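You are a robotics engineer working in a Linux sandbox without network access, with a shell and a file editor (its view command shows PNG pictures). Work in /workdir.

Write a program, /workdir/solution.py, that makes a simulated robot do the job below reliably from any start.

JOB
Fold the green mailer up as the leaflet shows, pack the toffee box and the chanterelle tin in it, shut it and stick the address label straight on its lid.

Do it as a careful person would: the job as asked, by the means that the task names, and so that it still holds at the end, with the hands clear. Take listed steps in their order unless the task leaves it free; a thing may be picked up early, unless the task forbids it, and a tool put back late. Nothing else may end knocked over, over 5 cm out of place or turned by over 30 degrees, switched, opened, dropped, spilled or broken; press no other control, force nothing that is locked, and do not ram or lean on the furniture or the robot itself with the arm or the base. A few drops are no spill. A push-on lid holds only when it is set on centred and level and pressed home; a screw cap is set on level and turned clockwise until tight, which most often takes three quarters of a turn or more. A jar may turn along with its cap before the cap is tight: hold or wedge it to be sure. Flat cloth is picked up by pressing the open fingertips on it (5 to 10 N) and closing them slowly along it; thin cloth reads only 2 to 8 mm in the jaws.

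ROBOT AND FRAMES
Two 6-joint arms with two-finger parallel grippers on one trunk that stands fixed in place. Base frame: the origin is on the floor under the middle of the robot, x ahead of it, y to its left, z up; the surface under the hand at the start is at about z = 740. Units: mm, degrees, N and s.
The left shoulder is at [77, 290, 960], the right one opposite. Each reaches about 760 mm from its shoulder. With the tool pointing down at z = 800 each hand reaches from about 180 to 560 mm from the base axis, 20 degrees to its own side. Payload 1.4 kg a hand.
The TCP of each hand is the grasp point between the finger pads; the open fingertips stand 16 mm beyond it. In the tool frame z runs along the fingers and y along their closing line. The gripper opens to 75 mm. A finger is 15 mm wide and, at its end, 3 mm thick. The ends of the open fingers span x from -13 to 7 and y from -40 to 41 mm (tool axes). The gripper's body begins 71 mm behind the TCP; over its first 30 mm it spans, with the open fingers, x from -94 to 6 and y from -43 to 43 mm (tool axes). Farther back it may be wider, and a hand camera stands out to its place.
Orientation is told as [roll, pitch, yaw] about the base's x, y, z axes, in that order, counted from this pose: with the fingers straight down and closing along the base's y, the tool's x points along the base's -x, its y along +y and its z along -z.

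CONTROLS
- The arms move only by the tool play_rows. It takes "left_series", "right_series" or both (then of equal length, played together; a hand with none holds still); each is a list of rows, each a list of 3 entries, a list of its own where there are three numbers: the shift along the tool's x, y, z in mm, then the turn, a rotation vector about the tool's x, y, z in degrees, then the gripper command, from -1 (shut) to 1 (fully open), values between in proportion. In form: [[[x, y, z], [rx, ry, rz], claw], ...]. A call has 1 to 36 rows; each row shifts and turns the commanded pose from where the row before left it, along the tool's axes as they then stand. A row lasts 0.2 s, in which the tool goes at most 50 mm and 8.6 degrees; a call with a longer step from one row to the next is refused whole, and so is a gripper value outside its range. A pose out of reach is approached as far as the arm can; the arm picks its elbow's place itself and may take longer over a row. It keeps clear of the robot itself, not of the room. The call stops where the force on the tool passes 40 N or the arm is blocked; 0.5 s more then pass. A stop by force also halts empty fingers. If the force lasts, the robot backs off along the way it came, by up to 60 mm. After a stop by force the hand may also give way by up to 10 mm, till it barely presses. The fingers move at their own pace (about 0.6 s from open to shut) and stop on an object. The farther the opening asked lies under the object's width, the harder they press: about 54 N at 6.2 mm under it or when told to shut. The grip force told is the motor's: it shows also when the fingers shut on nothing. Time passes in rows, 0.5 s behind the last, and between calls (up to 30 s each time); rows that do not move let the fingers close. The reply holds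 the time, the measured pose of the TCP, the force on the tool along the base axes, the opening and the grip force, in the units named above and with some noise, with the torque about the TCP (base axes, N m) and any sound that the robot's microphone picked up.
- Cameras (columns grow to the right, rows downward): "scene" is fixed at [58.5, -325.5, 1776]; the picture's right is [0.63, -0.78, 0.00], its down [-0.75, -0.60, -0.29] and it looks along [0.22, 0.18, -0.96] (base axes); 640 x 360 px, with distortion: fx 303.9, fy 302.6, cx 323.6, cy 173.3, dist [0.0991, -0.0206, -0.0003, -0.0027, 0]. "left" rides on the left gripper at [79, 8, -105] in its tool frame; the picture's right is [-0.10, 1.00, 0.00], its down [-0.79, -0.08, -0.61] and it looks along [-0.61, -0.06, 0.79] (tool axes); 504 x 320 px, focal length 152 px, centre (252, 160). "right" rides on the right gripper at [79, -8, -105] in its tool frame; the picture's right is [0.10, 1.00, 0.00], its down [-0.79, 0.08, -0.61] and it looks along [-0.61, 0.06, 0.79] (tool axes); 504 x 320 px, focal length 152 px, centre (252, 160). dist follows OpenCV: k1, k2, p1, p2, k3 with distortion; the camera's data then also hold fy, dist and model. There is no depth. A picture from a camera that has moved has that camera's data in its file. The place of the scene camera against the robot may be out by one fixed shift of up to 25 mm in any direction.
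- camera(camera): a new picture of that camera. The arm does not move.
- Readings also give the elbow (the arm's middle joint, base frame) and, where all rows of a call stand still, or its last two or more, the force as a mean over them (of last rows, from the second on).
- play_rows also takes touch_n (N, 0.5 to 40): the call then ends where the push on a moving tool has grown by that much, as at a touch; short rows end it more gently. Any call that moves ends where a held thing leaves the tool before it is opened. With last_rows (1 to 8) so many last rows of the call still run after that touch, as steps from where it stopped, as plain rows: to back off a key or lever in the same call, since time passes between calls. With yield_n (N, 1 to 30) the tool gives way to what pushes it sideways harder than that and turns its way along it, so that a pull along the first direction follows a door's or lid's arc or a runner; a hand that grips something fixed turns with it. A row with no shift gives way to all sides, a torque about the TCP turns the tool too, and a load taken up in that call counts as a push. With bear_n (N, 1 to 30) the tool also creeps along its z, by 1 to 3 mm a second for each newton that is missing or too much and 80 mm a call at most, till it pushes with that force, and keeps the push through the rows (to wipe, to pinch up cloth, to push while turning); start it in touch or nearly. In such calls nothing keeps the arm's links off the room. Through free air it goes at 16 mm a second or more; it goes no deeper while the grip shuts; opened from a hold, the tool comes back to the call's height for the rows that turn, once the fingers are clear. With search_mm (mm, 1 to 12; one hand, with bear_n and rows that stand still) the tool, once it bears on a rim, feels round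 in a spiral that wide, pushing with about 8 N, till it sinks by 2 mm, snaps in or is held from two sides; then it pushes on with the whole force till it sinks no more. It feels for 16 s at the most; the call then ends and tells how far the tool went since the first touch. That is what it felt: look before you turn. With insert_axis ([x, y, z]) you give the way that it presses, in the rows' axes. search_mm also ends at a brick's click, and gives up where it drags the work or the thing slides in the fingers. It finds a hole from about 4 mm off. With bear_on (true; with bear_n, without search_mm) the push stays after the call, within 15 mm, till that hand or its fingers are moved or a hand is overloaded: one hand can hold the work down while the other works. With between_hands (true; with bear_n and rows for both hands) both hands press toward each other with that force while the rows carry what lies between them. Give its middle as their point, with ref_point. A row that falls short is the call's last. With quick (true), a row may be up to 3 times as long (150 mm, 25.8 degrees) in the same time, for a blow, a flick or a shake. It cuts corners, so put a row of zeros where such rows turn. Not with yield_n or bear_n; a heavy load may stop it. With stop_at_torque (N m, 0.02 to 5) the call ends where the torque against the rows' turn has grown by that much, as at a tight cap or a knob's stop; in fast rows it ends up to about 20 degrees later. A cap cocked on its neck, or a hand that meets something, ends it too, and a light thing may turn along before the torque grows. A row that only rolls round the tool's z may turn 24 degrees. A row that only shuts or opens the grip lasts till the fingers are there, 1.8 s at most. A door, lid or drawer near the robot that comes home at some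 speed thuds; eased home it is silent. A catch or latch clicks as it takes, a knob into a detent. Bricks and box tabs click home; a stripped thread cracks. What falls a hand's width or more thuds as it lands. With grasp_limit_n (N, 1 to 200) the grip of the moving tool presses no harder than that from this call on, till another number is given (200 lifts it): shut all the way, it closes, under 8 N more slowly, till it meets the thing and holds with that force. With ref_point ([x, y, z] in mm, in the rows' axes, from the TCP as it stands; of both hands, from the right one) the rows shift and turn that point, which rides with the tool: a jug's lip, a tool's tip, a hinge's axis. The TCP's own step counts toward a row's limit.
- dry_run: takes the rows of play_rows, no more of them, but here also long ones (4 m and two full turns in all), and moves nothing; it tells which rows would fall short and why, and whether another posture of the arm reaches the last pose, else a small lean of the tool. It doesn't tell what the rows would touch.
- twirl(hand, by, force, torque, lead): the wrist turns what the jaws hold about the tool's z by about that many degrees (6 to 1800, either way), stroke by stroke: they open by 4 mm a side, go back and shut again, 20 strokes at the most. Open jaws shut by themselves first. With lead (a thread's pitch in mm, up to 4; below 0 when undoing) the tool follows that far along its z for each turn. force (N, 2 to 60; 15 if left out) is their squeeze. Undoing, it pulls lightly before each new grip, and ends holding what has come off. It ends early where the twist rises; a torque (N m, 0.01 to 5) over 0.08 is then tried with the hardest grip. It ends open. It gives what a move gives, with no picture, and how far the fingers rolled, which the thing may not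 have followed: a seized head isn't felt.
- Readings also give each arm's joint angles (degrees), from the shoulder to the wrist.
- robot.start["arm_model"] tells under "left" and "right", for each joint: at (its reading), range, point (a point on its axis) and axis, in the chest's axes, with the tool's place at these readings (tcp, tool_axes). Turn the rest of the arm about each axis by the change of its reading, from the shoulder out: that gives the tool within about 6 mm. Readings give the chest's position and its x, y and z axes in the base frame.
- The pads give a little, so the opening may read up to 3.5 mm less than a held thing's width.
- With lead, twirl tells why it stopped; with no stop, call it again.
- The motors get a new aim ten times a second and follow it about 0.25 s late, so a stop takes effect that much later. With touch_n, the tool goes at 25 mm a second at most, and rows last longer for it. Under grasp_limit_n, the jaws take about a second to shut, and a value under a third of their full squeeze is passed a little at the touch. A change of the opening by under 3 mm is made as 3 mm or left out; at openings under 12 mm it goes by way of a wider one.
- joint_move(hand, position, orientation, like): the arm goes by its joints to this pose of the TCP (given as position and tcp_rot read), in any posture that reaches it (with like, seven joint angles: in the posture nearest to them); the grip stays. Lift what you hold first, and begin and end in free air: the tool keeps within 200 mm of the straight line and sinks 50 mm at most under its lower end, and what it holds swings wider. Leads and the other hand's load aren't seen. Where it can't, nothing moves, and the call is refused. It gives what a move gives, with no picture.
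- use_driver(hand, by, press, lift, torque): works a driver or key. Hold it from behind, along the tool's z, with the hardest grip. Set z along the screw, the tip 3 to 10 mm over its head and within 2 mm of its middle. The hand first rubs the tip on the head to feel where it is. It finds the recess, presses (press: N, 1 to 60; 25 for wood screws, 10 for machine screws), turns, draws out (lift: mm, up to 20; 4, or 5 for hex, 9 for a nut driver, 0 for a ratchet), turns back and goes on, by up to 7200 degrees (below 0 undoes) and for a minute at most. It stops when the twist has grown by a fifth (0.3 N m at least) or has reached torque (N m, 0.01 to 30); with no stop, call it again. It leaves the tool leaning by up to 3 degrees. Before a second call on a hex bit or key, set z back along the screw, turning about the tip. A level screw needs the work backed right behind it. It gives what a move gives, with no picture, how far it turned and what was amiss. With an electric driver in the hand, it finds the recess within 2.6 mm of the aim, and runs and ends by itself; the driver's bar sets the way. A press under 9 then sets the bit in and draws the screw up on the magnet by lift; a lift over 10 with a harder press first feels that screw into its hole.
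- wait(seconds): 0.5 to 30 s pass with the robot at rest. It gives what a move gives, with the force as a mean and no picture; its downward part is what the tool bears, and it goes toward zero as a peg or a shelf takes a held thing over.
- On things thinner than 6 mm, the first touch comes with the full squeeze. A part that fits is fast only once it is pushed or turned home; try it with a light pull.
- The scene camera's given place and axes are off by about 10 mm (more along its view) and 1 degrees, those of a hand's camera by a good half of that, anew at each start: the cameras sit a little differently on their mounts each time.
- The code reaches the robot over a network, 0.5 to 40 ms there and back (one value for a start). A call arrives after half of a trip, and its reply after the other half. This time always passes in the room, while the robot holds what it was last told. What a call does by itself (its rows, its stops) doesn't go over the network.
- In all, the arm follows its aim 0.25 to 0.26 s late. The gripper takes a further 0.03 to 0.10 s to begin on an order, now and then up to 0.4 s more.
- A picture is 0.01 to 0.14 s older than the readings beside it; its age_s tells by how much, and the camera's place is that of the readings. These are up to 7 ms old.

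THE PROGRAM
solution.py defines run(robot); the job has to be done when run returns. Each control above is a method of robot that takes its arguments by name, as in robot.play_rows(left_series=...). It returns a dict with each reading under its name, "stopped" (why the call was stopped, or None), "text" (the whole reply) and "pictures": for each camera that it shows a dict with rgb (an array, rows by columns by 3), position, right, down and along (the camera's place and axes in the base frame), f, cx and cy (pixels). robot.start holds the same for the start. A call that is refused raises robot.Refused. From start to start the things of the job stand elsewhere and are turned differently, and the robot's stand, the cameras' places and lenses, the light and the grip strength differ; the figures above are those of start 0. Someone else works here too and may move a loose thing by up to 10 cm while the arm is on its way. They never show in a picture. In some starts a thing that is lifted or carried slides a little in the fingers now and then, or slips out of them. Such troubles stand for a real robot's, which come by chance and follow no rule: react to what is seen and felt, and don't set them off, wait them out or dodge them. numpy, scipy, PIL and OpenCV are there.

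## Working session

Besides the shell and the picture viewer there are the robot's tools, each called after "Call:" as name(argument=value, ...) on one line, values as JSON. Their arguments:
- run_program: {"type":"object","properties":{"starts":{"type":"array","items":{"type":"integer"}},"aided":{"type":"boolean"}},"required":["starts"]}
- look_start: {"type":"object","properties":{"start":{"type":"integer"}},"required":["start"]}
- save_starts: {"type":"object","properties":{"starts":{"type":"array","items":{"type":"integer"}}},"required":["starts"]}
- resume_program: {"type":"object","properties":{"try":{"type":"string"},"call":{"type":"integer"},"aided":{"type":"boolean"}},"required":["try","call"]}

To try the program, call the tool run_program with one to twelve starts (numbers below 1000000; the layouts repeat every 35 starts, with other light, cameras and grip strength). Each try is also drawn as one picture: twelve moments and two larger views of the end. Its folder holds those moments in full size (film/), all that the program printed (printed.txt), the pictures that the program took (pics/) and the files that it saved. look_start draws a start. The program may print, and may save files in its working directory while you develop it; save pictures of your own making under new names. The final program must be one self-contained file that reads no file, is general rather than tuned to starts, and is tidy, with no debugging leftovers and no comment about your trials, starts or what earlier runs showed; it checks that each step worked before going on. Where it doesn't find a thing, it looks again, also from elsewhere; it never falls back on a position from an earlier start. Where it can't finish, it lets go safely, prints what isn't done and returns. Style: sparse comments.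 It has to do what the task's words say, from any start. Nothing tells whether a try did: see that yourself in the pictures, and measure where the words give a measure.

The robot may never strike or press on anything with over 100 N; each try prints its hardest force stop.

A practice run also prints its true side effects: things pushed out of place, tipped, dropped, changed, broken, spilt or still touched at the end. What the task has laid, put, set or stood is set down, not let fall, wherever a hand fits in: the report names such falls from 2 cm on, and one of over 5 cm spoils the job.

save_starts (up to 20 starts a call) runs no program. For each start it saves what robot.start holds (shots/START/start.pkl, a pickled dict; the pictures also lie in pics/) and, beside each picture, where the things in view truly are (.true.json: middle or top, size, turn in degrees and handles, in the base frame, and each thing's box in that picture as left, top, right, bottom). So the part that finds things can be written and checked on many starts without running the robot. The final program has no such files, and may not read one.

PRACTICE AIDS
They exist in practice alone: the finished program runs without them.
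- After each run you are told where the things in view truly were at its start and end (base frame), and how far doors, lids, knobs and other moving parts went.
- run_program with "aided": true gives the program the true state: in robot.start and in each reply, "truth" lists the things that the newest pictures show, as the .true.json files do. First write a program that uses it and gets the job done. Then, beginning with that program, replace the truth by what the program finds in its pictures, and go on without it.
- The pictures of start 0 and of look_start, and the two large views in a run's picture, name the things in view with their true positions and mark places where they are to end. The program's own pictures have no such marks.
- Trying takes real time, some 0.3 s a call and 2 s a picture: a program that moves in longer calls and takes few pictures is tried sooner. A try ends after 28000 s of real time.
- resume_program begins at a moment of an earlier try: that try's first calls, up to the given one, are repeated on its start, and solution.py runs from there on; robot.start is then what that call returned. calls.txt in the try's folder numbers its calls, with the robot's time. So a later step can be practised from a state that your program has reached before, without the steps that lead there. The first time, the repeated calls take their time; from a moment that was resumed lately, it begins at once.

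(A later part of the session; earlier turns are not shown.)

```bash
cd /workdir; cat src/f_job.py; head -40 src/b_vision.py
```

```text
# ----------------------------------------------------------------- the job

ATTEMPTS = 5
HAND = {LEFT: "left", RIGHT: "right"}
ONE_PLY, TWO_PLY, WING_PLY = (0.8, 6), (5, 14), 2.6
SPOTS = lifted(grid(np.arange(180, 620, 15), np.arange(60, 780, 15)), TABLE)


def expect(condition, trouble):
    if not condition:
        raise Setback(trouble)


class Job(Bench):
    crease_depth = 162

    def steps(self):
        return [("find the mailer, the goods and the label", self.survey),
                ("make room for folding", self.make_room),
                ("raise the front wall", self.raise_front),
                ("raise the back wall", self.raise_back),
                ("fold the right ears in", lambda: self.fold_ears(RIGHT)),
                ("fold the left ears in", lambda: self.fold_ears(LEFT)),
                ("fold the left side wall", lambda: self.fold_side(LEFT)),
                ("fold the right side wall", lambda: self.fold_side(RIGHT)),
                *((f"pack the {name}", lambda name=name: self.pack(name)) for name in GOODS),
                ("fold the lid's flaps", self.fold_flaps),
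                ("shut the lid", self.shut),
                ("stick the label on", self.stick_label),
                ("rub the label down", self.rub_label)]

    def attempt(self, step):
        for again in range(ATTEMPTS):
            try:
                if again and self.site:
                    self.withdraw()
                    self.locate()
                step()
                return True
            except Setback as trouble:
                print(f"Setback: {trouble}.")
        return False

    def survey(self):
        views = self.tour(SURVEY)
        place, share = calibrate(self.hands.arms, views, find_card(views[:4], {}))
        expect(share > 0.7, "the flat mailer was not found")
        self.mailer = Frame.on_table(*place)
        self.label = find_label(views[1:8:2]) or find_label(views[1::2])
        self.goods = {name: find_good(views, name) for name in GOODS}
        expect(self.label and all(self.goods.values()), "the label or one of the goods was not found")
        site = Site(self.arms, self.label, table_edges(views), self.mailer)
        self.places, place = {}, None
        for name, stage in STAGES.items():
            self.places[name] = place = site.choose(stage, place)
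        self.places["nudging"] = site.choose(NUDGING, self.places["front wall"])
        self.site = site

    # The goods

    def see_good(self, name):
        """Finds one of the goods anew with the left hand's camera."""
        arm = self.arms[LEFT]
        found = find_good([View(self.hands, arm)], name)
        for spot in [] if found else [self.above(self.goods[name].origin - 60 * X, 170), *BASE.put(SURVEY[1:5])]:
            self.fly(LEFT, spot)
            found = find_good([View(self.hands, arm)], name)
            if found:
                break
        expect(found, f"the {name} is not to be seen")
        moved = norm(found.origin - self.goods[name].origin)
        self.goods[name] = found
        return moved < 20

    def above(self, point, height, down=0):
        return self.arms[LEFT].eased(BASE.put([pose((*point[:2], height), force=(0, 0, -down))]))[0]

    def grasp(self, name):
        """The frame and tilt to take one of the goods by, or None if it lies out of reach."""
        arm, box, options = self.arms[LEFT], Frame.on_table(*self.places["packing"]), []
        around = np.vstack([good_points(*good) for good in self.goods.items() if good[0] != name] + [BASE.origin])
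        for frame in (self.goods[name].sub(deg=deg) for deg in (90, -90)):
            for tilt in range(0, 41, 5):
                poses = frame.put(pick_up(tilt, OPEN).poses)
                margin = min(arm.margin(poses + box.put(lay_in(tilt, 3, OPEN).poses)),
                             self.site.room(gripper_points(poses)), *(clearance(p, around) for p in poses))
                options.append((min(margin, 12) - abs(tilt - 15) / 20, frame, tilt))
        score, *best = max(options, key=lambda option: option[0])
        return best if score > 3 else None

    def parking(self, name, busy):
        """The best spot to slide one of the goods to, and how bad it is."""
        here, spots = self.goods[name].origin, SPOTS[:, :2]
        others = [good_points(*good) for good in self.goods.items() if good[0] != name]
        in_way = cKDTree(np.vstack(others + [card_points(self.mailer, self.folds)])[:, :2])
        ways = here[:2] + (spots - here[:2]) * np.linspace(0, 1, 12)[:, None, None]
        passing = in_way.query(ways)[0]
        reach = norm(spots - self.arms[LEFT].base[:2])
        lack = [100 - busy.query(spots)[0], 5 * (60 - self.site.inland(spots)), 90 - passing[-1],
                (min(60, passing[0, 0]) - passing.min(0)) / 2, reach - 420, 250 - reach]
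        cost = 10 * np.maximum(lack, 0).sum(0) + norm(spots - here[:2])
        return cost.min(), SPOTS[cost.argmin()]

    def slide(self, name, spot):
        arm, height = self.arms[LEFT], GOODS[name][2]
        self.make_way(RIGHT, gripper_points([self.above(p, height) for p in (self.goods[name].origin, spot)]))
        self.fly(LEFT, self.above(self.goods[name].origin, 95))
        if self.see_good(name):
            way = np.linspace(self.goods[name].origin, spot, 8)
            self.hands.go(arm, [self.above(way[0], height + 15), self.above(way[0], height, 12)], 8)
            self.hands.go(arm, [self.above(p, height, 12) for p in way], 12)
            self.hands.go(arm, [self.above(spot, height, 5), self.above(spot, height), self.above(spot, height + 10),
                                self.above(spot, 110)])
            self.goods[name] = Frame(spot, self.goods[name].R)
            self.see_good(name)

    def arrange(self, points):
        """Slides the goods clear of these points and to where they can be taken."""
        busy = cKDTree(points[:, :2])
        for _ in range(6):
            moves = [(*self.parking(name, busy), name) for name, frame in self.goods.items()
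                     if busy.query(good_points(name, frame)[:, :2])[0].min() < 28 or not self.grasp(name)]
            if not moves:
                return
            _, spot, name = min(moves, key=lambda move: move[0])
            if norm(spot - self.goods[name].origin) < 20:
                return
            self.slide(name, spot)

    def make_room(self):
        route = self.site.route(self.mailer.place, self.places["nudging"], {})
        points = [placed(card_points(LOCAL, {}), route).reshape(-1, 3)]
        for name in list(STAGES)[:6]:
            cloud = self.site.cloud(stage_moves(STAGES[name]), STAGES[name].folds)
            points.append(placed(cloud[cloud[:, 2] < 35], self.places[name][None])[0])
        self.arrange(thinned(np.vstack(points)))

    def take_good(self, name):
        """Grips one of the goods and lifts it; gives the hand's tilt."""
        arm, width = self.arms[LEFT], GOODS[name][1]
        for _ in range(4):
            if not self.grasp(name):
                self.arrange(card_points(self.mailer, self.folds))
            expect(self.grasp(name), f"the {name} is out of reach")
            frame, tilt = self.grasp(name)
            hover = frame.put(pick_up(tilt, OPEN).hover)
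            self.make_way(RIGHT, gripper_points(hover))
            self.fly(LEFT, hover[0])
            if self.see_good(name) and self.grasp(name) and abs(wrap(self.grasp(name)[0].heading - frame.heading)) < 25:
                break
        else:
            raise Setback(f"the {name} does not stay in place")
        frame, pick = self.grasp(name)[0], pick_up(tilt, OPEN)
        self.play(pick, pick.hover, pick.enter, frame=frame)
        self.hands.grip(arm, 0, grasp_limit_n=20)
        self.hands.wait(1)
        expect(abs(arm.gap - width + 1.5) < 5, f"the jaws missed the {name}")
        self.loads[LEFT] = frame.put(pick.leave + pick.work + pick.enter[::-1] + pick.hover)
        self.handled.add(name)
        self.play(pick, pick.leave, frame=frame)
        return tilt

    def in_box(self, name):
        length, width, _ = GOODS[name]
        self.fly(LEFT, self.mailer.put([pose((-5, 0, 100), 0, 15, 90, width + 10)])[0])
        view = View(self.hands, self.arms[LEFT])
        inside = self.mailer.world(block(np.arange(-48, 49, 4), np.arange(-80, 81, 4), [30]))
        return 16 * view.sample(coloured(view, name), view.pixels(inside), 0).sum() > 0.12 * length * width

    def pack(self, name):
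        arm, width = self.arms[LEFT], GOODS[name][1]
        height = 3 + sum(size[2] for other, size in GOODS.items() if other not in self.goods)

        def check_grip():
            if arm.gap < width - 8:
                del self.loads[LEFT]
                raise Setback(f"the {name} slipped out")

        if LEFT in self.holds or not near(self.mailer.place, self.places["packing"], 25, 8):
            self.take_to("packing", TWO_PLY)
            self.release(LEFT)
        if not (name in self.handled and self.in_box(name)):
            lay = lay_in(self.take_good(name), height, width + 10)
            check_grip()
            self.approach(lay)
            check_grip()
            self.play(lay, lay.hover, lay.enter)
            check_grip()
            self.play(lay, lay.work)
            del self.loads[LEFT]
            self.hands.grip(arm, width + 10, grasp_limit_n=200)
            self.play(lay, lay.leave)
            expect(self.in_box(name), f"the {name} does not lie in the box")
        del self.goods[name]

    # The mailer

    def take_to(self, stage, thickness):
        carrier = STAGES[stage].carrier
        self.release(-carrier.side)
        self.hold(carrier, thickness)
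        self.folds["front"] = 90
        self.carry(carrier.side, self.places[stage])

    def lift_flap(self, stroke):
        """Feels for the table beside a flap, then nudges it till the fingertip stays on its edge all the way up."""
        arm, offset = self.arms[stroke.side], 0
        for _ in range(4):
            self.approach(stroke)
            self.play(stroke, stroke.hover, stroke.enter, frame=self.mailer.sub(offset * Z))
            offset = np.clip(arm.now.p[2] - TABLE + 0.5, -12, 5)
            self.play(stroke, stroke.work, frame=self.mailer.sub(offset * Z))
            if abs(self.mailer.local(arm.now.p)[0]) > abs(stroke.work[-1].p[0]) - 7:
                self.hands.wait(3)
                return self.play(stroke, stroke.leave)
            self.play(stroke, stroke.hover)
        raise Setback("the flap does not come up from the table")

    def raise_front(self):
        if self.folds.get("front", 0) > 75:
            return
        if self.folds.get("front", 0) < 15:
            self.drag(self.places["nudging"])
            self.hold(FRONT_HOLD)
            self.lift_flap(FRONT_NUDGE)
            self.folds["front"] = 8
        if not near(self.places["nudging"], self.places["front wall"], 8, 3):
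            self.release(LEFT)
            self.drag(self.places["front wall"])
        self.hold(FRONT_HOLD)
        self.worked = ["front"]
        self.perform(FRONT_RAISE, 8)
        self.folds["front"] = WALLS_UP["front"]
        self.release(LEFT)
        self.stand_by(LEFT)
        self.locate()
        expect(self.folds["front"] > 75, "the front wall did not stay up")

    def raise_back(self):
        if not near(self.mailer.place, self.places["back wall"], 25, 8):
            self.take_to("back wall", ONE_PLY)
            self.release(LEFT)
        self.worked = ["back", "lid", "left back ear", "right back ear"]
        if self.folds.get("back", 0) < 25:
            self.hold(TUCK_HOLD)
            self.lift_flap(TUCK_NUDGE)
            self.folds["tuck"] = 8
        self.hold(BACK_HOLD)
        self.approach(BACK_RAISE)
        self.play(BACK_RAISE, BACK_RAISE.poses)
        self.folds = {**WALLS_UP, "front": self.folds["front"]}
        crease = crease_back(self.crease_depth)
        self.drive(crease, 10)
        self.hands.wait(10)
        self.play(crease, crease.leave)
        self.release(RIGHT)
        self.stand_by(RIGHT)
        self.locate()
        self.crease_depth += np.clip(1.5 * (92 - self.folds["back"]), 0, 10) * (self.folds["back"] > 70)
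        expect(self.folds["back"] > 86, "the back wall did not stay upright")

    def fold_ears(self, side):
        self.take_to("right ears" if side == RIGHT else "left side", ONE_PLY)
        for end, name in ((1, f"{HAND[side]} back ear"), (-1, f"{HAND[side]} front ear")):
            for _ in range(3):
                if self.folds[name] < 60:
                    self.worked = [name]
                    self.perform(fold_ear(side, end, min(self.folds[name], WALLS_UP[name])), 6)
                    self.folds[name] = EARS_IN[name]
                    self.locate()
            expect(self.folds[name] > 60, f"the {name} did not stay in")

    def roll_side(self, side):
        """Rolls a side wall in and leaves it pinched."""
        arm, holder = self.arms[side], self.arms[-side]
        under, roll = slip_under(side), roll_wall(side)
        if self.folds["back"] < 88 and side == LEFT:
            self.perform(level_ear(self.folds["back"]), 2)
            self.folds["back"] = TRAY["back"]
        self.approach(under)
        held, edge = holder.goal, self.mailer.world((0, -side * HALF_WIDTH, 0))
        tip = turn(self.mailer.R[:, 0], side * 5)
        self.hands.go(holder, [Pose(edge + tip @ (held.p - edge), tip @ held.R, 0, 2 * Z)], 5)
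        self.play(under, under.hover, under.enter)
        self.hands.go(holder, [held], 5)
        self.hands.heard = ""
        self.play(roll, roll.enter)
        self.worked = [f"{HAND[side]} outer"]
        if not self.hands.go(arm, self.mailer.put(roll.work), roll.step):  # the tabs' snap can stop the hands
            self.play(roll, roll.work[-1:])
        self.hands.wait(1)
        self.hands.go(holder, [held], 5)
        self.holds[side] = roll
        expect(TWO_PLY[0] < arm.gap < TWO_PLY[1], "the side wall did not roll in")
        self.folds.update({name: TRAY[name] for name in TRAY if name.startswith((HAND[side], "front", "back"))})

    def fold_side(self, side):
        self.take_to(f"{HAND[side]} side", ONE_PLY if side == LEFT else TWO_PLY)
        if f"{HAND[side]} inner" in self.folds:
            self.hold(pinch_side(side), TWO_PLY)
        else:
            self.roll_side(side)
        wall = side * self.mailer.local(self.arms[side].now.p)[1]
        self.release(side)
        for inward in 3.5, 6.5, 0.5:
            ridge = press_ridge(side, wall - inward)
            self.play(ridge, ridge.poses)
            if "click" in self.hands.heard:
                return
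        raise Setback("the wall's tabs did not click home")

    @property
    def lid_angle(self):
        return self.folds["back"] - 90 + self.folds["lid"]

    def crease_wing(self, side):
        """Folds a wing flat onto the lid and keeps hold of both."""
        stroke = fold_wing(side)
        for _ in range(3):
            self.release(side)
            self.approach(stroke)
            self.play(stroke, stroke.hover, stroke.enter)
            self.drive(stroke, 3, self.arms[-side])
            self.holds[side] = stroke
            if self.arms[side].gap > WING_PLY:
                self.folds[f"{HAND[side]} wing"] = 170
                return self.hands.wait(3)
        raise Setback(f"the {HAND[side]} wing did not fold")

    def fold_flaps(self):
        self.stand_by(LEFT)
        self.locate("lid")
        self.worked = ["tuck", "left wing", "right wing"]
        self.hold(grab_lid(self.lid_angle), ONE_PLY)
        self.folds["lid"] = LID_WORK
        self.carry(RIGHT, self.places["flaps"])
        if self.folds["tuck"] < 55:
            self.perform(fold_tuck(), 6)
            self.folds["tuck"] = 75
        for side in LEFT, RIGHT:
            self.crease_wing(side)
        self.release(RIGHT)
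        self.folds["right wing"] = 100
        self.carry(LEFT, self.places["shutting"])
        self.release(LEFT)
        self.folds.update({"left wing": 100, "lid": -5})
        self.stand_by(LEFT)
        self.locate("lid")
        expect(min(self.folds["left wing"], self.folds["right wing"]) > 70 and self.folds["tuck"] > 50, "a flap did not stay folded")

    def place_box(self, stage):
        """Shoves the box to a better place for this stage, if it stands badly."""
        moves = stage_moves(stage._replace(carrier=None))
        for _ in range(3):
            here = self.site.rate(moves, stage.folds, self.mailer.place[None])[0]
            if here > 30:
                return
            place = self.site.choose(stage._replace(carrier=None), self.mailer.place)
            if self.site.rate(moves, stage.folds, place[None])[0] < here + 8:
                return
            self.release(LEFT)
            self.shove(place)

    def see_lid(self):
        self.locate("lid", "tuck")

    def shut(self):
        self.see_lid()
        self.place_box(STAGES["shutting"])
        press = press_lid()
        if self.lid_angle < 68:
            self.approach(tuck_in(self.lid_angle, 70))
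            tuck = tuck_in(self.lid_angle, 70)
            self.play(tuck, tuck.hover, tuck.enter)
            self.drive(tuck, 4)
        else:
            self.approach(press)
            self.play(press, press.hover, press.enter)
        self.play(press, press.work)
        self.hands.wait(15)
        self.play(press, press.leave)
        self.folds = dict(SHUT)
        self.stand_by(RIGHT)
        self.see_lid()
        expect(self.lid_angle > 82 and self.folds["tuck"] > 75, "the lid did not stay shut")
        self.folds = dict(SHUT)

    # The label

    def see_label(self):
        """Finds the label anew with the right hand's camera."""
        found = find_label([View(self.hands, self.arms[RIGHT])])
        for spot in [] if found else BASE.put(SURVEY[1:5], RIGHT):
            self.fly(RIGHT, spot)
            found = find_label([View(self.hands, self.arms[RIGHT])])
            if found:
                break
        expect(found, "the label is not to be seen on its feeder")
        stayed = near(found.place, self.label.place, 15, 8)
        self.label = self.site.label = found
        return stayed

    def peeling(self):
        """The pitch and yaw of the hand that best reach the label."""
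        def rate(way):
            poses = self.label.put(peel(*way).poses)
            margin = min(self.arms[RIGHT].margin(poses[:-1]), self.site.room(gripper_points(poses), feeder=False))
            return min(margin, 10) - abs(way[0] - 25) / 10 + way[1] / 60
        return max(((pitch, yaw) for pitch in range(0, 46, 5) for yaw in (90, -90)), key=rate)

    def take_label(self):
        """Peels the label off its feeder while the left hand holds the box; gives the yaw of the grip."""
        arm = self.arms[RIGHT]
        for _ in range(4):
            pitch, yaw = self.peeling()
            self.place_box(labelling(yaw))
            self.hold(BOX_HOLD)
            stroke = peel(pitch, yaw)
            self.fly(RIGHT, self.label.put(stroke.hover)[0])
            if self.see_label():
                break
        self.play(stroke, stroke.hover, stroke.enter, stroke.work, frame=self.label)
        self.hands.wait(1)
        self.hands.go(arm, self.label.put(stroke.leave[:2]) + arm.eased(self.label.put(stroke.leave[2:])), 8)
        expect(View(self.hands, arm).whiteness(self.label) < 0.5, "the label stayed on its feeder")
        self.loads[RIGHT] = self.label.sub(-LABEL_PLACE).put(lay_label(yaw).poses)
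        return yaw

    def stick_label(self):
        lay = lay_label(self.take_label())
        expect(self.hands.travel({self.arms[RIGHT]: self.mailer.put(lay.hover)}), "the label could not be carried over")
        self.look()
        self.play(lay, lay.hover, lay.enter)
        del self.loads[RIGHT]
        self.play(lay, lay.work)
        self.play(lay, lay.leave)

    def rub_label(self):
        self.stand_by(RIGHT)
        self.locate()
        expect(View(self.hands, self.arms[RIGHT]).whiteness(self.mailer.sub(LABEL_PLACE)) > 0.5, "the label is not on the lid")
        self.release(LEFT)
        self.fly(LEFT, self.mailer.put(wipe(0).hover)[0])
        for stroke in wipe(0), wipe(-24), wipe(24):
            self.play(stroke, stroke.poses)
        self.stand_by(LEFT)
        self.see_lid()
        expect(self.lid_angle > 82, "the lid has come open")


def run(robot):
    job = Job(robot)
    steps = job.steps()
    while steps and job.attempt(steps[0][1]):
        steps.pop(0)
    if job.site:
        job.attempt(job.withdraw)
    print("Not done: " + "; ".join(what for what, _ in steps) + "." if steps else "Done.")
# -------------------------------------------------------------- the mailer
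# Its frame: origin under the middle of the floor, x toward the lid, y to the left.

HALF_DEPTH, HALF_WIDTH, WALL, RIDGE = 56.5, 93, 61, 89.5
LID_DEPTH, LID_HALF_WIDTH, LID_HEIGHT = 110.5, 82.5, 64
TUCK_HINGE, TUCK = 228, 52


def mailer_panels():
    """name: (parent, point on the hinge, hinge axis, outline in the flat blank)"""
    def both(half):
        return half + [(x, -y) for x, y in half[::-1]]

    panels = {
        "floor": (None, None, None, both([(-56.5, 93), (56.5, 93)])),
        "front": ("floor", (-56.5, 0), Y, both([(-117.5, 90), (-56.5, 90)])),
        "back": ("floor", (56.5, 0), -Y, both([(56.5, 90), (117.5, 90)])),
        "lid": ("back", (117.5, 0), -Y, both([(117.5, 82.5), (228, 82.5)])),
        "tuck": ("lid", (228, 0), -Y, both([(228, 78), (262, 78), (271, 75.5), (277.5, 69), (280, 60)])),
    }
    ear = [(59, 90), (59, 140.5), (99.5, 140.5), (114.5, 115.5), (114.5, 90)]
    wing = [(119.5, 82.5), (122.5, 96), (129.5, 108), (144, 122.5), (163, 133), (201.5, 133), (218.5, 82.5)]
    for hand, s in (("left ", 1), ("right ", -1)):
        for name, parent, hinge, outline in (
                ("front ear", "front", 90, [(-x, y) for x, y in ear]),
                ("back ear", "back", 90, ear),
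                ("wing", "lid", 82.5, wing),
                ("outer", "floor", 93, [(-57, 93), (57, 93), (57, 154), (-57, 154)]),
                ("ridge", hand + "outer", 154, [(-53.5, 154), (53.5, 154), (53.5, 161), (-53.5, 161)]),
                ("inner", hand + "ridge", 161, [(-53.5, 161), (53.5, 161), (51.5, 220.5), (-51.5, 220.5)])):
            panels[hand + name] = (parent, (0, s * hinge), s * X, [(x, s * y) for x, y in outline])
    return panels


PANELS = mailer_panels()


def lifted(points, z):
    return np.c_[points, np.broadcast_to(z, len(points))].astype(float)
```

```bash
cd /workdir; cat src/d_plan.py src/e_bench.py; cat dev/harness.py
```

```text
# ------------------------------------------------------- where to do the work

def both_sides(**angles):
    return {f"{hand} {name.replace('_', ' ')}": angle for name, angle in angles.items() for hand in ("left", "right")}


WALLS_UP = {"front": 83, "back": 90, "lid": -35, "tuck": 10, **both_sides(front_ear=0, back_ear=-35)}
EARS_IN = {**WALLS_UP, **both_sides(front_ear=85, back_ear=85)}
LOCKED = both_sides(outer=90, ridge=90, inner=90)
TRAY = {**EARS_IN, **LOCKED, "front": 90, "back": 89}
SHUT = {**TRAY, **both_sides(wing=90), "lid": 90, "tuck": 90}

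Stage = namedtuple("Stage", "strokes folds headings carrier")
FACING, ACROSS = range(-45, 46, 5), range(70, 111, 5)
NUDGING = Stage([FRONT_HOLD, FRONT_NUDGE], {}, ACROSS, None)
STAGES = {
    "front wall": Stage([FRONT_HOLD, FRONT_RAISE, LEFT_PINCH], {}, ACROSS, None),
    "back wall": Stage([TUCK_HOLD, TUCK_NUDGE, BACK_HOLD, BACK_RAISE, crease_back(160)], {"front": 83}, ACROSS, LEFT_PINCH),
    "right ears": Stage([fold_ear(RIGHT, 1, -40), fold_ear(RIGHT, -1), RIGHT_PINCH], WALLS_UP, FACING, LEFT_PINCH),
    "left side": Stage([fold_ear(LEFT, 1, -40), fold_ear(LEFT, -1), level_ear(80), slip_under(LEFT),
                        roll_wall(LEFT), SIDE_HOLD],
                       EARS_IN, FACING, RIGHT_PINCH),
    "right side": Stage([slip_under(RIGHT), roll_wall(RIGHT)],
                        {**TRAY, "right outer": 0, "right ridge": 0, "right inner": 0}, FACING, SIDE_HOLD),
    "packing": Stage([lay_in(15, 3, 60), grab_lid(-30)], TRAY, FACING, SIDE_HOLD),
    "flaps": Stage([fold_tuck(), fold_wing(LEFT), fold_wing(RIGHT)], {**TRAY, "lid": LID_WORK}, FACING, grab_lid(-30)),
    "shutting": Stage([tuck_in(0, 70), press_lid()], SHUT, FACING, fold_wing(LEFT)),
}


def labelling(yaw):
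    return Stage([lay_label(yaw), BOX_HOLD, wipe(-24), wipe(24)], SHUT, FACING, None)


def stage_moves(stage):
    held = [(stage.carrier.side, stage.carrier.work[-1:] + stage.carrier.leave)] if stage.carrier else []
    return held + [(stroke.side, stroke.poses) for stroke in stage.strokes]


def placed(points, places):
    """Points of a frame on the table, for each of the frame's places (x, y, heading)."""
    return np.swapaxes(spins(places) @ points.T, 1, 2) + lifted(places[:, :2], TABLE)[:, None]


def spins(places):
    return Rotation.from_rotvec(places[:, 2:] * Z, degrees=True).as_matrix()


def box_distance(points, low, high):
    beyond = np.maximum(low - points, points - high)
    return norm(np.maximum(beyond, 0)) + np.minimum(beyond.max(-1), 0)


def thinned(points, cell=14):
    return points[np.unique(np.round(points / cell), axis=0, return_index=True)[1]]


class Site:
    """Rates places for the mailer by the arms' reach and by the room left to all that stands around."""

    def __init__(self, arms, label, edges, blank):
        self.arms, self.label, self.edges = arms, label, edges
        # The leaflet stands at the back of the table, somewhere beyond the blank.
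        self.far = max(600, card_points(blank, {})[:, 0].max() + 20, 800 - self.inland(400 * X))

    def inland(self, points):
        return -(points[..., :2] @ self.edges[:, :2].T + self.edges[:, 2]).max(-1)

    def room(self, points, feeder=True):
        rooms = [self.far - points[..., 0] + 0.25 * (points[..., 2] - TABLE), points[..., 0] - 70,
                 box_distance(points, (-200, -430, PLATFORM_BOTTOM), (PLATFORM_FRONT, 430, PLATFORM_TOP)) - 15]
        if feeder:
            local = self.label.local(points)
            rooms += [box_distance(local, (-35, -60, -200), (87, 60, 0)), box_distance(local, (-57, -38, -4), (0, 38, 4))]
        return np.min(rooms, axis=(0, -1))

    def reach(self, moves, places):
        margins = [self.arms[side].solve(placed(np.array([p.p for p in poses]), places),
                                         spins(places)[:, None] @ np.array([p.R for p in poses]))[1].min(1)
                   for side, poses in moves]
        return np.min(margins, axis=0)

    @staticmethod
    def cloud(moves, folds):
        points = np.vstack([card_points(LOCAL, folds)] + [gripper_points(poses) for _, poses in moves])
        return thinned(points[(points[:, 2] < 125) | (points[:, 0] > 100)])

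    def rate(self, moves, folds, places):
        score = 2 * np.minimum(self.reach(moves, places), 10) + np.minimum(self.inland(places) - 85, 0) / 2
        cloud = self.cloud(moves, folds)
        for part in np.array_split(np.arange(len(places)), len(places) // 100 + 1):
            score[part] += np.minimum(self.room(placed(cloud, places[part])), 20)
        return score

    def choose(self, stage, previous=None):
        moves = stage_moves(stage)
        places = grid(np.arange(350, 500, 12.0), np.arange(-200, 261, 15.0), stage.headings)
        liking = -np.abs(places - (385, -100, np.median(stage.headings))) @ (0.015, 0.012, 0.06)
        shortlist = np.argsort(-2 * np.minimum(self.reach(moves, places), 10) - liking)[:2500]
        places, score = places[shortlist], self.rate(moves, stage.folds, places[shortlist]) + liking[shortlist]
        if stage.carrier:
            best = np.argsort(-score)[:150]
            places, carry = places[best], [(stage.carrier.side, stage.carrier.work[-1:])]
            way = [self.rate(carry, stage.folds, previous + (places - previous) * t) for t in (0.2, 0.4, 0.6, 0.8)]
            score = score[best] + np.min(way, axis=0)
        if previous is not None:
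            score -= 0.02 * norm(places - previous)
        return places[score.argmax()]

    def route(self, start, goal, folds, goods=()):
        """Places from start to goal, turning about the blank's middle where there is room."""
        def middles(places, sign):
            return places + sign * (spins(places) @ (45 * X))

        rim, best = card_points(LOCAL, folds)[::2], (np.inf, None)
        spin = wrap(goal[2] - start[2])
        first, last = middles(np.array([start, goal]), 1)
        for heading in start[2] + spin, start[2] + spin - np.copysign(360, spin):
            end = vec(*last[:2], heading)
            vias = [[vec(x, y, start[2]), vec(x, y, heading)] for x, y in grid(range(320, 481, 15), range(-150, 281, 20))]
            for via in [[], *vias]:
                path = interpolated([first, *via, end])
                points = placed(rim, middles(path, -1))
                rooms = np.min([self.room(points)] + [norm(points - good.origin).min(1) - 55 for good in goods], axis=0)
                cost = (20 * max(0, min(18, rooms[0], rooms[-1]) - rooms.min()) + np.maximum(18 - rooms, 0).mean()
                        + len(path) + 0.3 * points[..., 1].max() * (not goods) + np.maximum(150 - self.inland(path), 0).mean() / 2)
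                best = min(best, (cost, middles(path, -1)), key=lambda option: option[0])
        return best[1]


# ------------------------------------------------ looking and getting about

SURVEY = [pose(*spec, gap=OPEN) for spec in (
    ((300, 140, 220), 0, 0, 0), ((290, 300, 190), -5, 0, 0), ((420, 360, 170), 0, 0, -30),
    ((470, 300, 160), 10, -15, 45), ((480, 230, 140), 25, 10, 100), ((420, 280, 130), 0, 48, 88),
    ((330, 220, 130), 5, 40, 20), ((420, 130, 140), 40, 10, 10), ((330, 170, 150), 0, 0, 45))]
WATCH = [((-70, 210, 170), 0, 10, 60), ((-110, 150, 210), 0, 0, 20), ((0, 250, 150), 0, 25, 85)]
HANGING = {LEFT: 25, RIGHT: 100}  # how far the goods and the label reach beyond the fingertips
SLIDING = 0.4  # friction of card on the table
SLIP = 0.3  # how much farther a fingertip goes than the blank that it drags
FEEDER = block(np.linspace(-57, 87, 9), np.linspace(-60, 60, 7), [0, -25, -50])
PRESSABLE = [((-52, -78), (275, 78)), ((-52, -220), (53, 220)), ((-52, -140), (99, 140))]
PRESS_POINTS = lifted(grid(range(-30, 260, 35), range(-190, 191, 38)), 3)
FOLD_RANGES = {"front": range(0, 121, 8), "back": range(0, 121, 8), "lid": range(-56, 95, 7), "tuck": range(0, 150, 10),
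               "ear": range(-70, 121, 10), "wing": range(0, 150, 10), "outer": range(0, 91, 10)}


def near(place, other, mm, deg):
    return norm(place[:2] - other[:2]) < mm and abs(wrap(place[2] - other[2])) < deg


def trails(points, places):
    """The ways of fingertips that drag the blank by these points, and how far they keep from its rim."""
    frames, local = [Frame.on_table(*place) for place in places], [points]
    for before, after in zip(frames, frames[1:]):
        local.append(local[-1] + SLIP * (local[-1] - after.local(before.world(local[-1]))))
    inside = np.max([-box_distance(np.array(local)[..., :2], *corners) for corners in PRESSABLE], axis=0)
    return np.stack([frame.world(p) for frame, p in zip(frames, local)], 1), inside.min(0)


def good_points(name, frame):
    length, width, height = GOODS[name]
    return frame.world(block(np.linspace(-0.5, 0.5, 7) * length, np.linspace(-0.5, 0.5, 4) * width, [height]))


class Bench:
    """Knows where things are and moves the hands among them."""

    def __init__(self, robot):
        self.hands = Hands(robot)
        self.arms = {arm.side: arm for arm in self.hands.arms}
        self.mailer = self.label = self.site = None
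        self.folds, self.goods = {}, {}
        self.worked = []  # folds that have been worked on since they were last seen
        self.holds = {}  # side: the stroke by which that hand holds the mailer
        self.loads = {}  # side: the poses that would put back what that hand carries
        self.handled = set()  # goods that have been picked up

    def tour(self, poses):
        views = []
        for p in poses:
            self.hands.travel({arm: BASE.put([p], arm.side) for arm in self.hands.arms})
            views += [View(self.hands, arm) for arm in self.hands.arms]
        return views

    def look(self, unsure=(), anywhere=False):
        """Measures the mailer from where the hands are. unsure: folds that may stand at any angle."""
        views = [View(self.hands, arm) for side, arm in self.arms.items() if side not in self.holds]

        def fit(place):
            place, folds, count, share = fit_card(views, place, self.folds)
            for name in unsure:
                folds[name] = scan_fold(views, Frame.on_table(*place), {name: 0, **folds}, name, FOLD_RANGES[name.split()[-1]])
            if unsure:
                place, folds, count, share = fit_card(views, place, folds)
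            return share * (count > 20), Frame.on_table(*place), folds

        best = fit(self.mailer.place)
        for start in [self.mailer.place] + [None] * anywhere:
            if best[0] < 0.8:
                other = fit(find_card(views, self.folds, start))
                best = other if other[0] > best[0] + 0.03 else best
        if best[0] > 0.6:
            self.mailer, self.folds = best[1:]
        return best[0] > 0.6

    def locate(self, *unsure):
        """Looks, and if need be looks again from elsewhere; False if the hands had to move for that."""
        unsure = [*self.worked, *unsure]
        at_once = self.look(unsure) or self.look_around(unsure)
        self.worked = []
        return at_once

    def look_around(self, unsure=()):
        for spot in WATCH:
            for side in set(self.arms) - set(self.holds):
                self.stand_by(side, spot)
            if self.look(unsure, anywhere=True):
                return False
        raise Setback("the mailer is not to be seen as it should be")

    def obstacles(self, side):
        return np.vstack([gripper_points([self.arms[-side].now]), self.label.world(FEEDER),
                          card_points(self.mailer, self.folds), card_points(self.mailer, self.folds, rim=False),
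                          *(good_points(*good) for good in self.goods.items())])

    def fly(self, side, goal):
        """Takes a hand through the air to a pose, by a way that passes everything."""
        arm, points = self.arms[side], self.obstacles(side)
        start = arm.now._replace(gap=arm.goal.gap)
        goal = goal._replace(gap=0) if side in self.loads else goal
        below = HANGING[side] * (side in self.loads)

        def room(p):
            corners = gripper_points([p])
            return min(clearance(p, points), corners[:, 2].min() - TABLE, self.site.room(corners, feeder=False) + 10)

        def raised(p, height, back=0):
            p = shifted(p, -back * p.R[:, 2])
            return arm.eased([shifted(p, Z * max(0, TABLE + height - p.p[2]))])[0]

        aside = self.watch_pose(side, WATCH[0])._replace(gap=start.gap)
        ways = [[goal]] + [[raised(start, height, back), *via, raised(goal, height, back), goal]
                           for via in ([], [aside]) for back in (0, 70) for height in (110, 170, 260)]
        needed, rated = min(20 + below, room(start), room(goal)) - 4, []
        for way in ways:
            rated.append(min(map(room, arm.sweep([start, *way]))))
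            if rated[-1] >= needed:
                break
        if arm.margin([goal]) < 0 or not self.hands.travel({arm: ways[np.argmax(rated)]}):
            raise Setback(f"the {arm.name} hand did not get to its place")

    def watch_pose(self, side, spot, beyond=20):
        (dx, dy, z), *angles = spot
        x, y, _ = self.mailer.origin
        at = np.clip(x + dx, 270, 430), max(side * y + dy, beyond), z
        return self.arms[side].eased(BASE.put([pose(at, *angles, gap=OPEN)], side))[0]

    def stand_by(self, side, spot=WATCH[0]):
        self.fly(side, self.watch_pose(side, spot))

    def make_way(self, side, points):
        """Takes a hand aside if it is idle and near these points."""
        hand = gripper_points([self.arms[side].now])
        if side not in {*self.holds, *self.loads} and cKDTree(points[:, :2]).query(hand[:, :2])[0].min() < 55:
            self.fly(side, self.watch_pose(side, WATCH[0], max(20, (side * points[:, 1]).max() + 160)))

    def approach(self, stroke):
        """Hovers for a stroke till the mailer is seen from there where it was expected."""
        poor_view = False
        for _ in range(4):
            expected = self.mailer.place
            self.make_way(-stroke.side, gripper_points(self.mailer.put(stroke.poses)))
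            self.fly(stroke.side, self.mailer.put(stroke.hover)[0])
            if not self.look() and not poor_view:
                self.look_around()
                poor_view = near(self.mailer.place, expected, 20, 8)
            elif near(self.mailer.place, expected, 20, 8):
                return
        raise Setback("the mailer does not stay in place")

    def play(self, stroke, *parts, frame=None):
        arm = self.arms[stroke.side]
        if not self.hands.go(arm, (frame or self.mailer).put(sum(parts, [])), stroke.step):
            raise Setback(f"the {arm.name} hand was stopped")

    def drive(self, stroke, most, holder=None):
        arm = self.arms[stroke.side]
        if not self.hands.drive(arm, self.mailer.put(stroke.work), stroke.step, most, holder):
            raise Setback(f"the {arm.name} hand was stopped")

    def perform(self, stroke, seconds):
        self.approach(stroke)
        self.play(stroke, stroke.hover, stroke.enter, stroke.work)
        self.hands.wait(seconds)
        self.play(stroke, stroke.leave)

    def hold(self, stroke, thickness=None):
        if self.holds.get(stroke.side) is stroke:
            return
        self.release(stroke.side)
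        self.approach(stroke)
        self.play(stroke, stroke.hover, stroke.enter, stroke.work)
        self.holds[stroke.side] = stroke
        if thickness and not thickness[0] < self.arms[stroke.side].gap < thickness[1]:
            raise Setback("the jaws missed the card")

    def release(self, side):
        if side in self.holds:
            stroke = self.holds.pop(side)
            self.play(stroke, stroke.leave)

    def carry(self, side, place):
        """Slides the mailer over the table in the hand that pinches it."""
        if near(self.mailer.place, place, 8, 3):
            return
        held, start = self.holds[side].work[-1], self.mailer.place
        way = interpolated([start, vec(*place[:2], start[2] + wrap(place[2] - start[2]))], (15, 15, 5))
        poses = [Frame.on_table(*p).put([held._replace(force=-3 * Z)])[0] for p in way[1:]]
        card = placed(card_points(LOCAL, self.folds), way).reshape(-1, 3)
        self.make_way(-side, np.vstack([gripper_points(poses), card[card[:, 2] > self.arms[-side].now.p[2] - 30]]))
        self.mailer = Frame.on_table(*place)
        if not self.hands.go(self.arms[side], poses + self.mailer.put([held])):
            self.mailer = Frame.on_table(*way[np.argmin(norm([p.p - self.arms[side].now.p for p in poses]))])
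            raise Setback("the mailer could not be moved on")

    def on_blank(self, side, way, height=0, down=0):
        """A fingertip along a way over the blank; leaning, it presses softly."""
        tips = (way + (height - TABLE) * Z) * (1, side, 1)
        steps = np.diff(tips, axis=0, prepend=tips[:1])
        poses = [pose(p, np.interp(p[0], [220, 360], [-25, 5]), 35, force=down * (SLIDING * step / (norm(step) + 1) - Z))
                 for p, step in zip(tips, steps)]
        return [self.arms[side].eased([p])[0] for p in BASE.put(poses, side)]

    def press_points(self, leg):
        """The best two points to drag the blank by along this leg, and how well they will do."""
        def rate(side, way):
            poses = self.on_blank(side, way)
            return min(2 * self.arms[side].margin(poses), self.site.room(gripper_points(poses)),
                       self.site.inland(way).min() - 25, 15)

        ways, inside = trails(PRESS_POINTS, leg)
        usable = inside > min(14, np.sort(inside)[-8])
        points, ways = PRESS_POINTS[usable], ways[usable][:, np.linspace(0, len(leg) - 1, 4).astype(int)]
        left, right = (np.minimum([rate(side, way) for way in ways], inside[usable] - 8) for side in (LEFT, RIGHT))
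        abreast, apart = (ways[:, None] - ways)[..., 1].min(2), norm(points[:, None] - points)
        score = np.minimum(np.minimum.outer(left, right), np.minimum(abreast - 100, (apart - 170) / 4)) + apart / 100
        return score.max(), points[list(np.unravel_index(score.argmax(), score.shape))]

    def drag(self, place):
        """Slides the flat blank under two fingertips, leg by leg."""
        def tips(side, part, *how):
            return self.on_blank(side, ways[side][part], *how)

        def together(step, *parts):
            paths = {arm: sum((tips(side, *part) for part in parts), []) for side, arm in self.arms.items()}
            if not self.hands.go_both(paths, step):
                raise Setback("the blank could not be moved")

        first, whole, last = slice(1), slice(None), slice(-1, None)
        for done in range(9):
            if near(self.mailer.place, place, 14 + 2 * done, 5 + done / 2):
                return
            route = self.site.route(self.mailer.place, place, self.folds, self.goods.values())
            spun = np.abs(route[:, 2] - route[0, 2])
            legs = [route[spun <= most] for most in (90, 70, 50, 25)]
            options = [(*self.press_points(leg), leg) for leg in {len(leg): leg for leg in legs}.values()]
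            _, points, leg = max(options, key=lambda option: min(option[0], 8) + abs(option[2][-1, 2] - route[0, 2]) / 20)
            ways = dict(zip((LEFT, RIGHT), trails(points, leg)[0]))
            for side in sorted(self.arms, key=lambda side: side * (self.arms[side].now.p - ways[side][0])[1]):
                self.fly(side, tips(side, first, 70)[0])
            if not (self.locate() and near(self.mailer.place, leg[0], 15, 6)):
                continue
            leg[0] += (*(self.mailer.place - leg[0])[:2], wrap(self.mailer.heading - leg[0, 2]))
            ways = dict(zip((LEFT, RIGHT), trails(points, leg)[0]))
            together(8, (first, 12), (first, 0), (first, 0, 8))
            self.mailer = Frame.on_table(*leg[len(leg) // 2])
            together(15, (whole, 0, 8))
            self.mailer = Frame.on_table(*leg[-1])
            together(12, (last, 0, 4), (last, 0), (last, 8), (last, 70))
            self.locate()
        raise Setback("the blank does not get to its place")

    def shove(self, place):
        """Slides the shut box between two fingertips."""
        def tips(side, places, *how):
            return [self.arms[side].eased(Frame.on_table(*p).put([beside_box(*how)], side))[0] for p in places]

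        def together(*legs):
            paths = {arm: sum((tips(side, *leg) for leg in legs), []) for side, arm in self.arms.items()}
            if not self.hands.go_both(paths, 10):
                raise Setback("the box could not be moved")

        for side in self.arms:
            self.fly(side, tips(side, [self.mailer.place], 25, 110)[0])
        self.locate()
        way = interpolated([self.mailer.place, place], (15, 15, 5))
        together((way[:1], 25, 110), (way[:1], 15, 25), (way[:1], 0, 25, 2), (way, 0, 25, 5))
        together((way[-1:], 0, 25), (way[-1:], 15, 25), (way[-1:], 25, 110))
        self.mailer = Frame.on_table(*place)
        self.locate()

    def withdraw(self):
        """Lets go of the mailer, puts back what is carried and takes both hands clear."""
        for side, arm in self.arms.items():
            if side in self.loads:
                continue
            here = arm.now._replace(gap=min(arm.gap + 25, OPEN) if arm.gap > 1 else 0)
            self.hands.go(arm, [here])
            self.hands.go(arm, arm.eased([shifted(here, 15 * Z - 60 * here.R[:, 2])]))
        self.holds = {}
        for side, poses in list(self.loads.items()):
            self.fly(side, poses[0])
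            self.hands.go(self.arms[side], poses, 10)
            del self.loads[side]
        for side in self.arms:
            self.stand_by(side)


# dev solution: exec'd from solution.py. Pickles the Job after each step so that resume_program can go on from there.
import sys,importlib,numpy as np
sys.path.insert(0,'/workdir'); sys.dont_write_bytecode=True
import main; importlib.reload(main)
exec(open('/workdir/dev/hooks.py').read())
from main import *
LOG=open('log.txt','w')
def log(*a): print(*a,file=LOG,flush=True)
def short(n): return ''.join(w[0] for w in n.split()) if ' ' in n else n[:2]
TN={'front':'front wall','back':'back wall','lid':'lid','tuck':'tuck flap'}
for h in('left','right'): TN.update({f'{h} front ear':f'{h} front ear',f'{h} back ear':f'{h} back ear',f'{h} wing':f'{h} lid wing',f'{h} outer':f'{h} outer wall',f'{h} ridge':f'{h} wall top',f'{h} inner':f'{h} inner wall'})
def truth(r):
    m=r.truth.get('green mailer'); return np.array([*m['centre'][:2],wrap(m['yaw']+90)]) if m else np.zeros(3)
def tfolds(r): return ' '.join(f"{short(k)}{r.truth[v]['now']:.0f}" for k,v in TN.items() if v in r.truth and abs(r.truth[v]['now'])>1)
_fit=main.fit_card; FIT=[]
VIEWS=[]
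def fit_card2(*a):
    o=_fit(*a); FIT.append(o); VIEWS[:]=a[0]; return o
main.fit_card=fit_card2
_look=Bench.look
def look(s,scans=(),anywhere=False):
    FIT.clear(); t0=time.time(); before=s.mailer.place; f0=dict(s.folds); ok=_look(s,scans,anywhere); r=s.hands.robot; e=s.mailer.place-truth(r); e[2]=wrap(e[2]); d=s.mailer.place-before; d[2]=wrap(d[2])
    log(f' [{r.n}] look',ok,s.mailer.place.round(),'d',d.round(),'err',e.round(),[(int(f[2]),round(float(f[3]),2)) for f in FIT],
        ' '.join(f"{short(k)}{v:.0f}/{r.truth.get(TN[k],{}).get('now',np.nan):.0f}" for k,v in s.folds.items() if k.split()[-1] not in('ridge','inner')))
    pickle.dump(dict(views=[(v.arm,v.joints,v.rgb.astype(np.uint8),v.hidden,v.table,v.focal,v.centre) for v in VIEWS],before=before,f0=f0,place=s.mailer.place,folds=s.folds,scans=scans,truth=r.truth),open(f'look{r.n}.pk','wb'))
    return ok
Bench.look=look
_play=Hands.play
def play(s,paths,**k):
    ok=_play(s,paths,**k); r=s.robot
    for a in paths:
        if np.linalg.norm(a.goal.force)>0 or not ok:
            log(f' [{r.n}]',a.name[0],'' if ok else 'FAILED','off',(a.now.p-a.goal.p).round(1),'F',a.goal.force.round(),'felt',np.round(r.last.get(a.name+'_contact_force',[0])),'gap',a.gap)
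    return ok
Hands.play=play
def labinfo(r):
    t=r.truth['address label']; M=Frame.on_table(*truth(r)); return f"label {M.local(t['centre']).round()} {wrap(t['yaw']+90-M.heading)} {t['foot_top_z']} lid {r.truth['lid']['now']}"
def goodsinfo(r):
    M=Frame.on_table(*truth(r)); return ' '.join(f"{n[:3]}{M.local(r.truth[n]['centre']).round()}{wrap(r.truth[n]['yaw']-M.heading):.0f}" for n in GOODS if n in r.truth)
def mprint(*a): log('!!',f'[{RR[0].n}]',*a)
main.print=mprint; RR=[None]
_sg=Job.see_good
def see_good(s,name):
    o=_sg(s,name); r=s.hands.robot; t=r.truth[name]; log(f' [{r.n}] good',name[:3],o,s.goods[name].place.round(),'err',(s.goods[name].origin[:2]-t['centre'][:2]).round(),round((s.goods[name].heading-t['yaw']+90)%180-90)); return o
Job.see_good=see_good
_sl=Job.see_label
def see_label(s):
    o=_sl(s); r=s.hands.robot; t=r.truth['address label']; log(f' [{r.n}] label',o,s.label.place.round(),'err',(s.label.origin[:2]-t['centre'][:2]).round(),round(wrap(s.label.heading-t['yaw']-90),1),s.peeling()); return o
Job.see_label=see_label
_w=View.whiteness
def whiteness(s,l): o=_w(s,l); log('  whiteness',round(o,2)); return o
View.whiteness=whiteness
def dev(robot,last=99,state=None):
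    if state:
        d=sorted(glob.glob(f'/workdir/runs/{state[0]:03d}_*'+(f'start{state[2]}' if len(state)>2 else '')))[0]
        job,n,tr=pickle.load(open(f'{d}/step{state[1]}.pk','rb')); r=Rec(robot,n); r.truth={**tr,**r.truth}; job.hands.robot=r; first=state[1]+1
        for a in job.hands.arms: a.table=getattr(a,'table',np.array([215,196,166.] if a.side>0 else [175,163,137.]))
        if not hasattr(job.site,'edges'): job.site.edges=np.array([[-1,0,255.],[0,1,-430]])
        for side,k in job.holds.items():
            for v in vars(main).values():
                if isinstance(v,Stroke) and v.side==k.side and len(v.poses)==len(k.poses) and np.allclose([p.p for p in v.poses],[p.p for p in k.poses]): job.holds[side]=v
    else: r=Rec(robot); job=Job(r); first=0
    RR[0]=r
    if not hasattr(job,'worked'): job.worked=[]
    if 'walls' in getattr(job,'places',{}): job.places['nudging']=job.places['front wall']=job.places['back wall']=job.places['walls']
    try:
        for i,(what,step) in list(enumerate(job.steps()))[first:last+1]:
            t0=time.time(); log('==',i,what); ok=job.attempt(step)
            log('##',i,'ok' if ok else 'FAIL',f'@{r.n} {time.time()-t0:.0f}s',truth(r),tfolds(r) if i>1 else '',labinfo(r) if i>11 else '',goodsinfo(r) if i in(8,9) else '')
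            if not ok or i==min(last,len(job.steps())-1): print(i,'ok' if ok else 'FAIL',r.n,labinfo(r) if i>11 else '')
            if i==0 and ok: log({k:v.round() for k,v in job.places.items()},'label',job.label.place,{k:v.place for k,v in job.goods.items()},'err',job.mailer.place-truth(r))
            if not ok: break
            job.hands.robot=None; pickle.dump((job,r.n,r.truth),open(f'step{i}.pk','wb')); job.hands.robot=r
        else:
            if last==99: job.attempt(job.withdraw)
    finally: r.save()
def auto(robot,last=99,states=()):
    """fresh start, or resume: picks the saved step (run,step,start) whose hands stand where the robot's do"""
    if 'arm_model' in robot.start and not states: return dev(robot,last)
    best=(1e9,None)
    for st in states:
        d=sorted(glob.glob(f'/workdir/runs/{st[0]:03d}_*start{st[2]}'))[0]; job=pickle.load(open(f'{d}/step{st[1]}.pk','rb'))[0]
        best=min(best,(sum(norm(a.reading[0]-a.reading[1]@TIP-robot.start[a.name+'_position']) for a in job.hands.arms),st))
    log('resume match',best)
    dev(robot,last,best[1] if best[0]<6 else None)
```

```bash
cd /workdir; grep '^T' runs/091*/log.txt; ls runs/091*/; ls runs/091*/film; cat /tmp/rolls.py | head -30; python3 /tmp/rolls.py 75 | tail -30
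```

```text
T 89.4 86.0 89.4 89.1 88.1 18.6 5.7
T (30, 20, 74) 89.4 86.0 90.0 90.0 90.4 21.1 6.7 [  2. 105.  88.] [409. -54. -11.]
T (45, 15, 74) 89.4 86.0 90.0 90.1 90.4 30.2 11.8 [ 2. 98. 84.] [409. -54. -11.]
T (55, 12, 74) 89.5 86.0 90.0 90.1 90.4 38.3 12.6 [ 1. 93. 81.] [409. -54. -11.]
T (65, 8, 74) 89.5 86.0 90.0 90.1 90.4 51.6 12.6 [ 0. 88. 76.] [409. -54. -11.]
T (75, 5, 74) 89.5 86.0 90.0 90.0 90.4 60.8 12.6 [ 0. 86. 71.] [409. -54. -11.]
T (83, 2, 74) 89.5 86.0 89.9 89.9 90.4 67.6 14.2 [-1. 85. 67.] [409. -54. -11.]
T (90, 0, 74) 89.5 86.0 89.9 89.9 90.4 71.2 17.7 [-1. 84. 63.] [409. -54. -11.]
T (100, 0, 74) 89.5 86.0 89.9 89.9 90.3 75.9 24.7 [-1. 85. 56.] [409. -54. -11.]
T [ 0. 90. 45.] 74 89.5 86.0 89.8 89.9 90.3 81.7 38.6
T [ 0. 90. 32.] 74 89.5 83.6 89.7 89.7 90.1 86.8 45.7
T [ 0. 90. 24.] 74 89.5 83.9 89.6 89.6 90.0 89.2 49.9
T [ 0. 90. 23.] 55 89.5 84.1 89.6 89.5 89.9 90.2 57.2
T [ 0. 90. 22.] 40 89.5 84.3 89.5 89.5 89.8 90.9 65.9
T [ 0. 90. 21.] 30 89.5 84.4 89.5 89.4 89.5 91.4 71.0
T [ 0. 90. 19.] 23 89.5 84.4 89.4 89.4 89.0 90.4 73.2
T [ 0. 90. 16.] 18 89.5 84.4 89.5 89.4 89.3 85.0 80.6
T [ 0. 90. 13.] 14 89.4 84.4 89.5 89.5 89.8 69.5 108.7
calls.txt
film
film.png
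log.txt
look188.pk
look193.pk
pics
printed.txt
rec.pk
solution.py
00_377s.png
01_377s.png
02_403s.png
03_403s.png
04_403s.png
05_425s.png
06_425s.png
07_452s.png
08_452s.png
09_452s.png
10_454s.png
11_454s.png
import glob,pickle,sys
T=['front wall','back wall','lid','S front ear','S back ear','S outer wall','S wall top','S inner wall']
for d in sorted(glob.glob('/workdir/runs/*')):
    if int(d[14:17])<int(sys.argv[1]): continue
    try: st,lg=pickle.load(open(d+'/rec.pk','rb'))
    except Exception as e: continue
    tr={t['name'].replace('green mailer ',''):t for t in st.get('truth',[])}; prev={}
    for i,(n,k,rep) in enumerate(lg):
        for t in rep.get('truth',[]): tr[t['name'].replace('green mailer ','')]=t
        for S in('left','right'):
            try: v=[tr[a.replace('S',S)]['now'] for a in T]
            except KeyError: continue
            p=prev.get(S,[0]*8); prev[S]=v
            if i and v[5]>80 and (abs(v[6]-p[6])>4 or abs(v[7]-p[7])>5) and n=='play_rows': print(d[14:],S[0],i,v,'click' if 'click' in rep['text'] else '')
086_start26 l 191 [89.3, 84.2, -36.6, 90.0, 90.0, 90.4, 57.8, 13.5] 
086_start26 l 192 [89.3, 84.2, -36.6, 89.5, 89.5, 89.9, 83.1, 11.8] 
086_start26 l 193 [88.4, 85.0, -36.6, 89.6, 89.6, 90.0, 80.4, 100.0] click
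086_start29 l 219 [89.1, 89.2, -40.1, 90.0, 90.0, 90.4, 60.7, 13.5] 
086_start29 l 220 [89.1, 82.4, -40.1, 89.9, 89.9, 90.4, 72.2, 25.4] 
086_start29 l 221 [89.1, 83.5, -40.1, 89.5, 89.5, 89.9, 73.5, 106.7] 
086_start29 l 225 [89.7, 83.5, -40.1, 89.5, 89.5, 89.6, 80.7, 98.6] click
086_start29 r 238 [88.3, 88.1, -39.9, 89.2, 89.1, 86.4, 94.1, 12.8] 
086_start29 r 239 [88.3, 88.1, -39.9, 89.5, 89.5, 89.8, 80.7, 99.7] click
086_start29 l 326 [89.5, 90.8, 29.3, 89.5, 89.5, 89.6, 85.5, 93.8] 
086_start29 r 334 [89.2, 91.1, 88.9, 89.5, 89.5, 89.6, 93.3, 98.2] 
086_start29 r 342 [89.3, 91.1, 68.3, 89.5, 89.5, 89.6, 93.4, 85.9] 
089_start29 r 3 [88.9, 88.7, -39.9, 89.5, 89.5, 89.6, 80.8, 98.5] 
090_start2 l 10 [89.8, 85.6, -31.8, 90.0, 90.0, 90.4, 62.7, 12.1] 
090_start2 l 11 [89.8, 85.6, -31.8, 89.8, 89.9, 90.3, 68.9, 33.3] 
090_start2 l 12 [89.8, 82.7, -31.8, 89.6, 89.6, 90.0, 68.9, 111.2] 
091_start2 l 10 [89.4, 86.0, -31.8, 89.4, 89.1, 88.1, 18.6, 5.7] 
091_start2 l 12 [89.4, 86.0, -31.8, 90.0, 90.1, 90.4, 30.2, 11.8] 
091_start2 l 13 [89.5, 86.0, -31.8, 90.0, 90.1, 90.4, 38.3, 12.6] 
091_start2 l 14 [89.5, 86.0, -31.8, 90.0, 90.1, 90.4, 51.6, 12.6] 
091_start2 l 15 [89.5, 86.0, -31.8, 90.0, 90.0, 90.4, 60.8, 12.6] 
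091_start2 l 16 [89.5, 86.0, -31.8, 89.9, 89.9, 90.4, 67.6, 14.2] 
091_start2 l 18 [89.5, 86.0, -31.8, 89.9, 89.9, 90.3, 75.9, 24.7] 
091_start2 l 19 [89.5, 86.0, -31.8, 89.8, 89.9, 90.3, 81.7, 38.6] 
091_start2 l 20 [89.5, 83.6, -31.8, 89.7, 89.7, 90.1, 86.8, 45.7] 
091_start2 l 22 [89.5, 84.1, -31.8, 89.6, 89.5, 89.9, 90.2, 57.2] 
091_start2 l 23 [89.5, 84.3, -31.8, 89.5, 89.5, 89.8, 90.9, 65.9] 
091_start2 l 24 [89.5, 84.4, -31.8, 89.5, 89.4, 89.5, 91.4, 71.0] 
091_start2 l 26 [89.5, 84.4, -31.8, 89.5, 89.4, 89.3, 85.0, 80.6] 
091_start2 l 27 [89.4, 84.4, -31.8, 89.5, 89.5, 89.8, 69.6, 108.6] 
```

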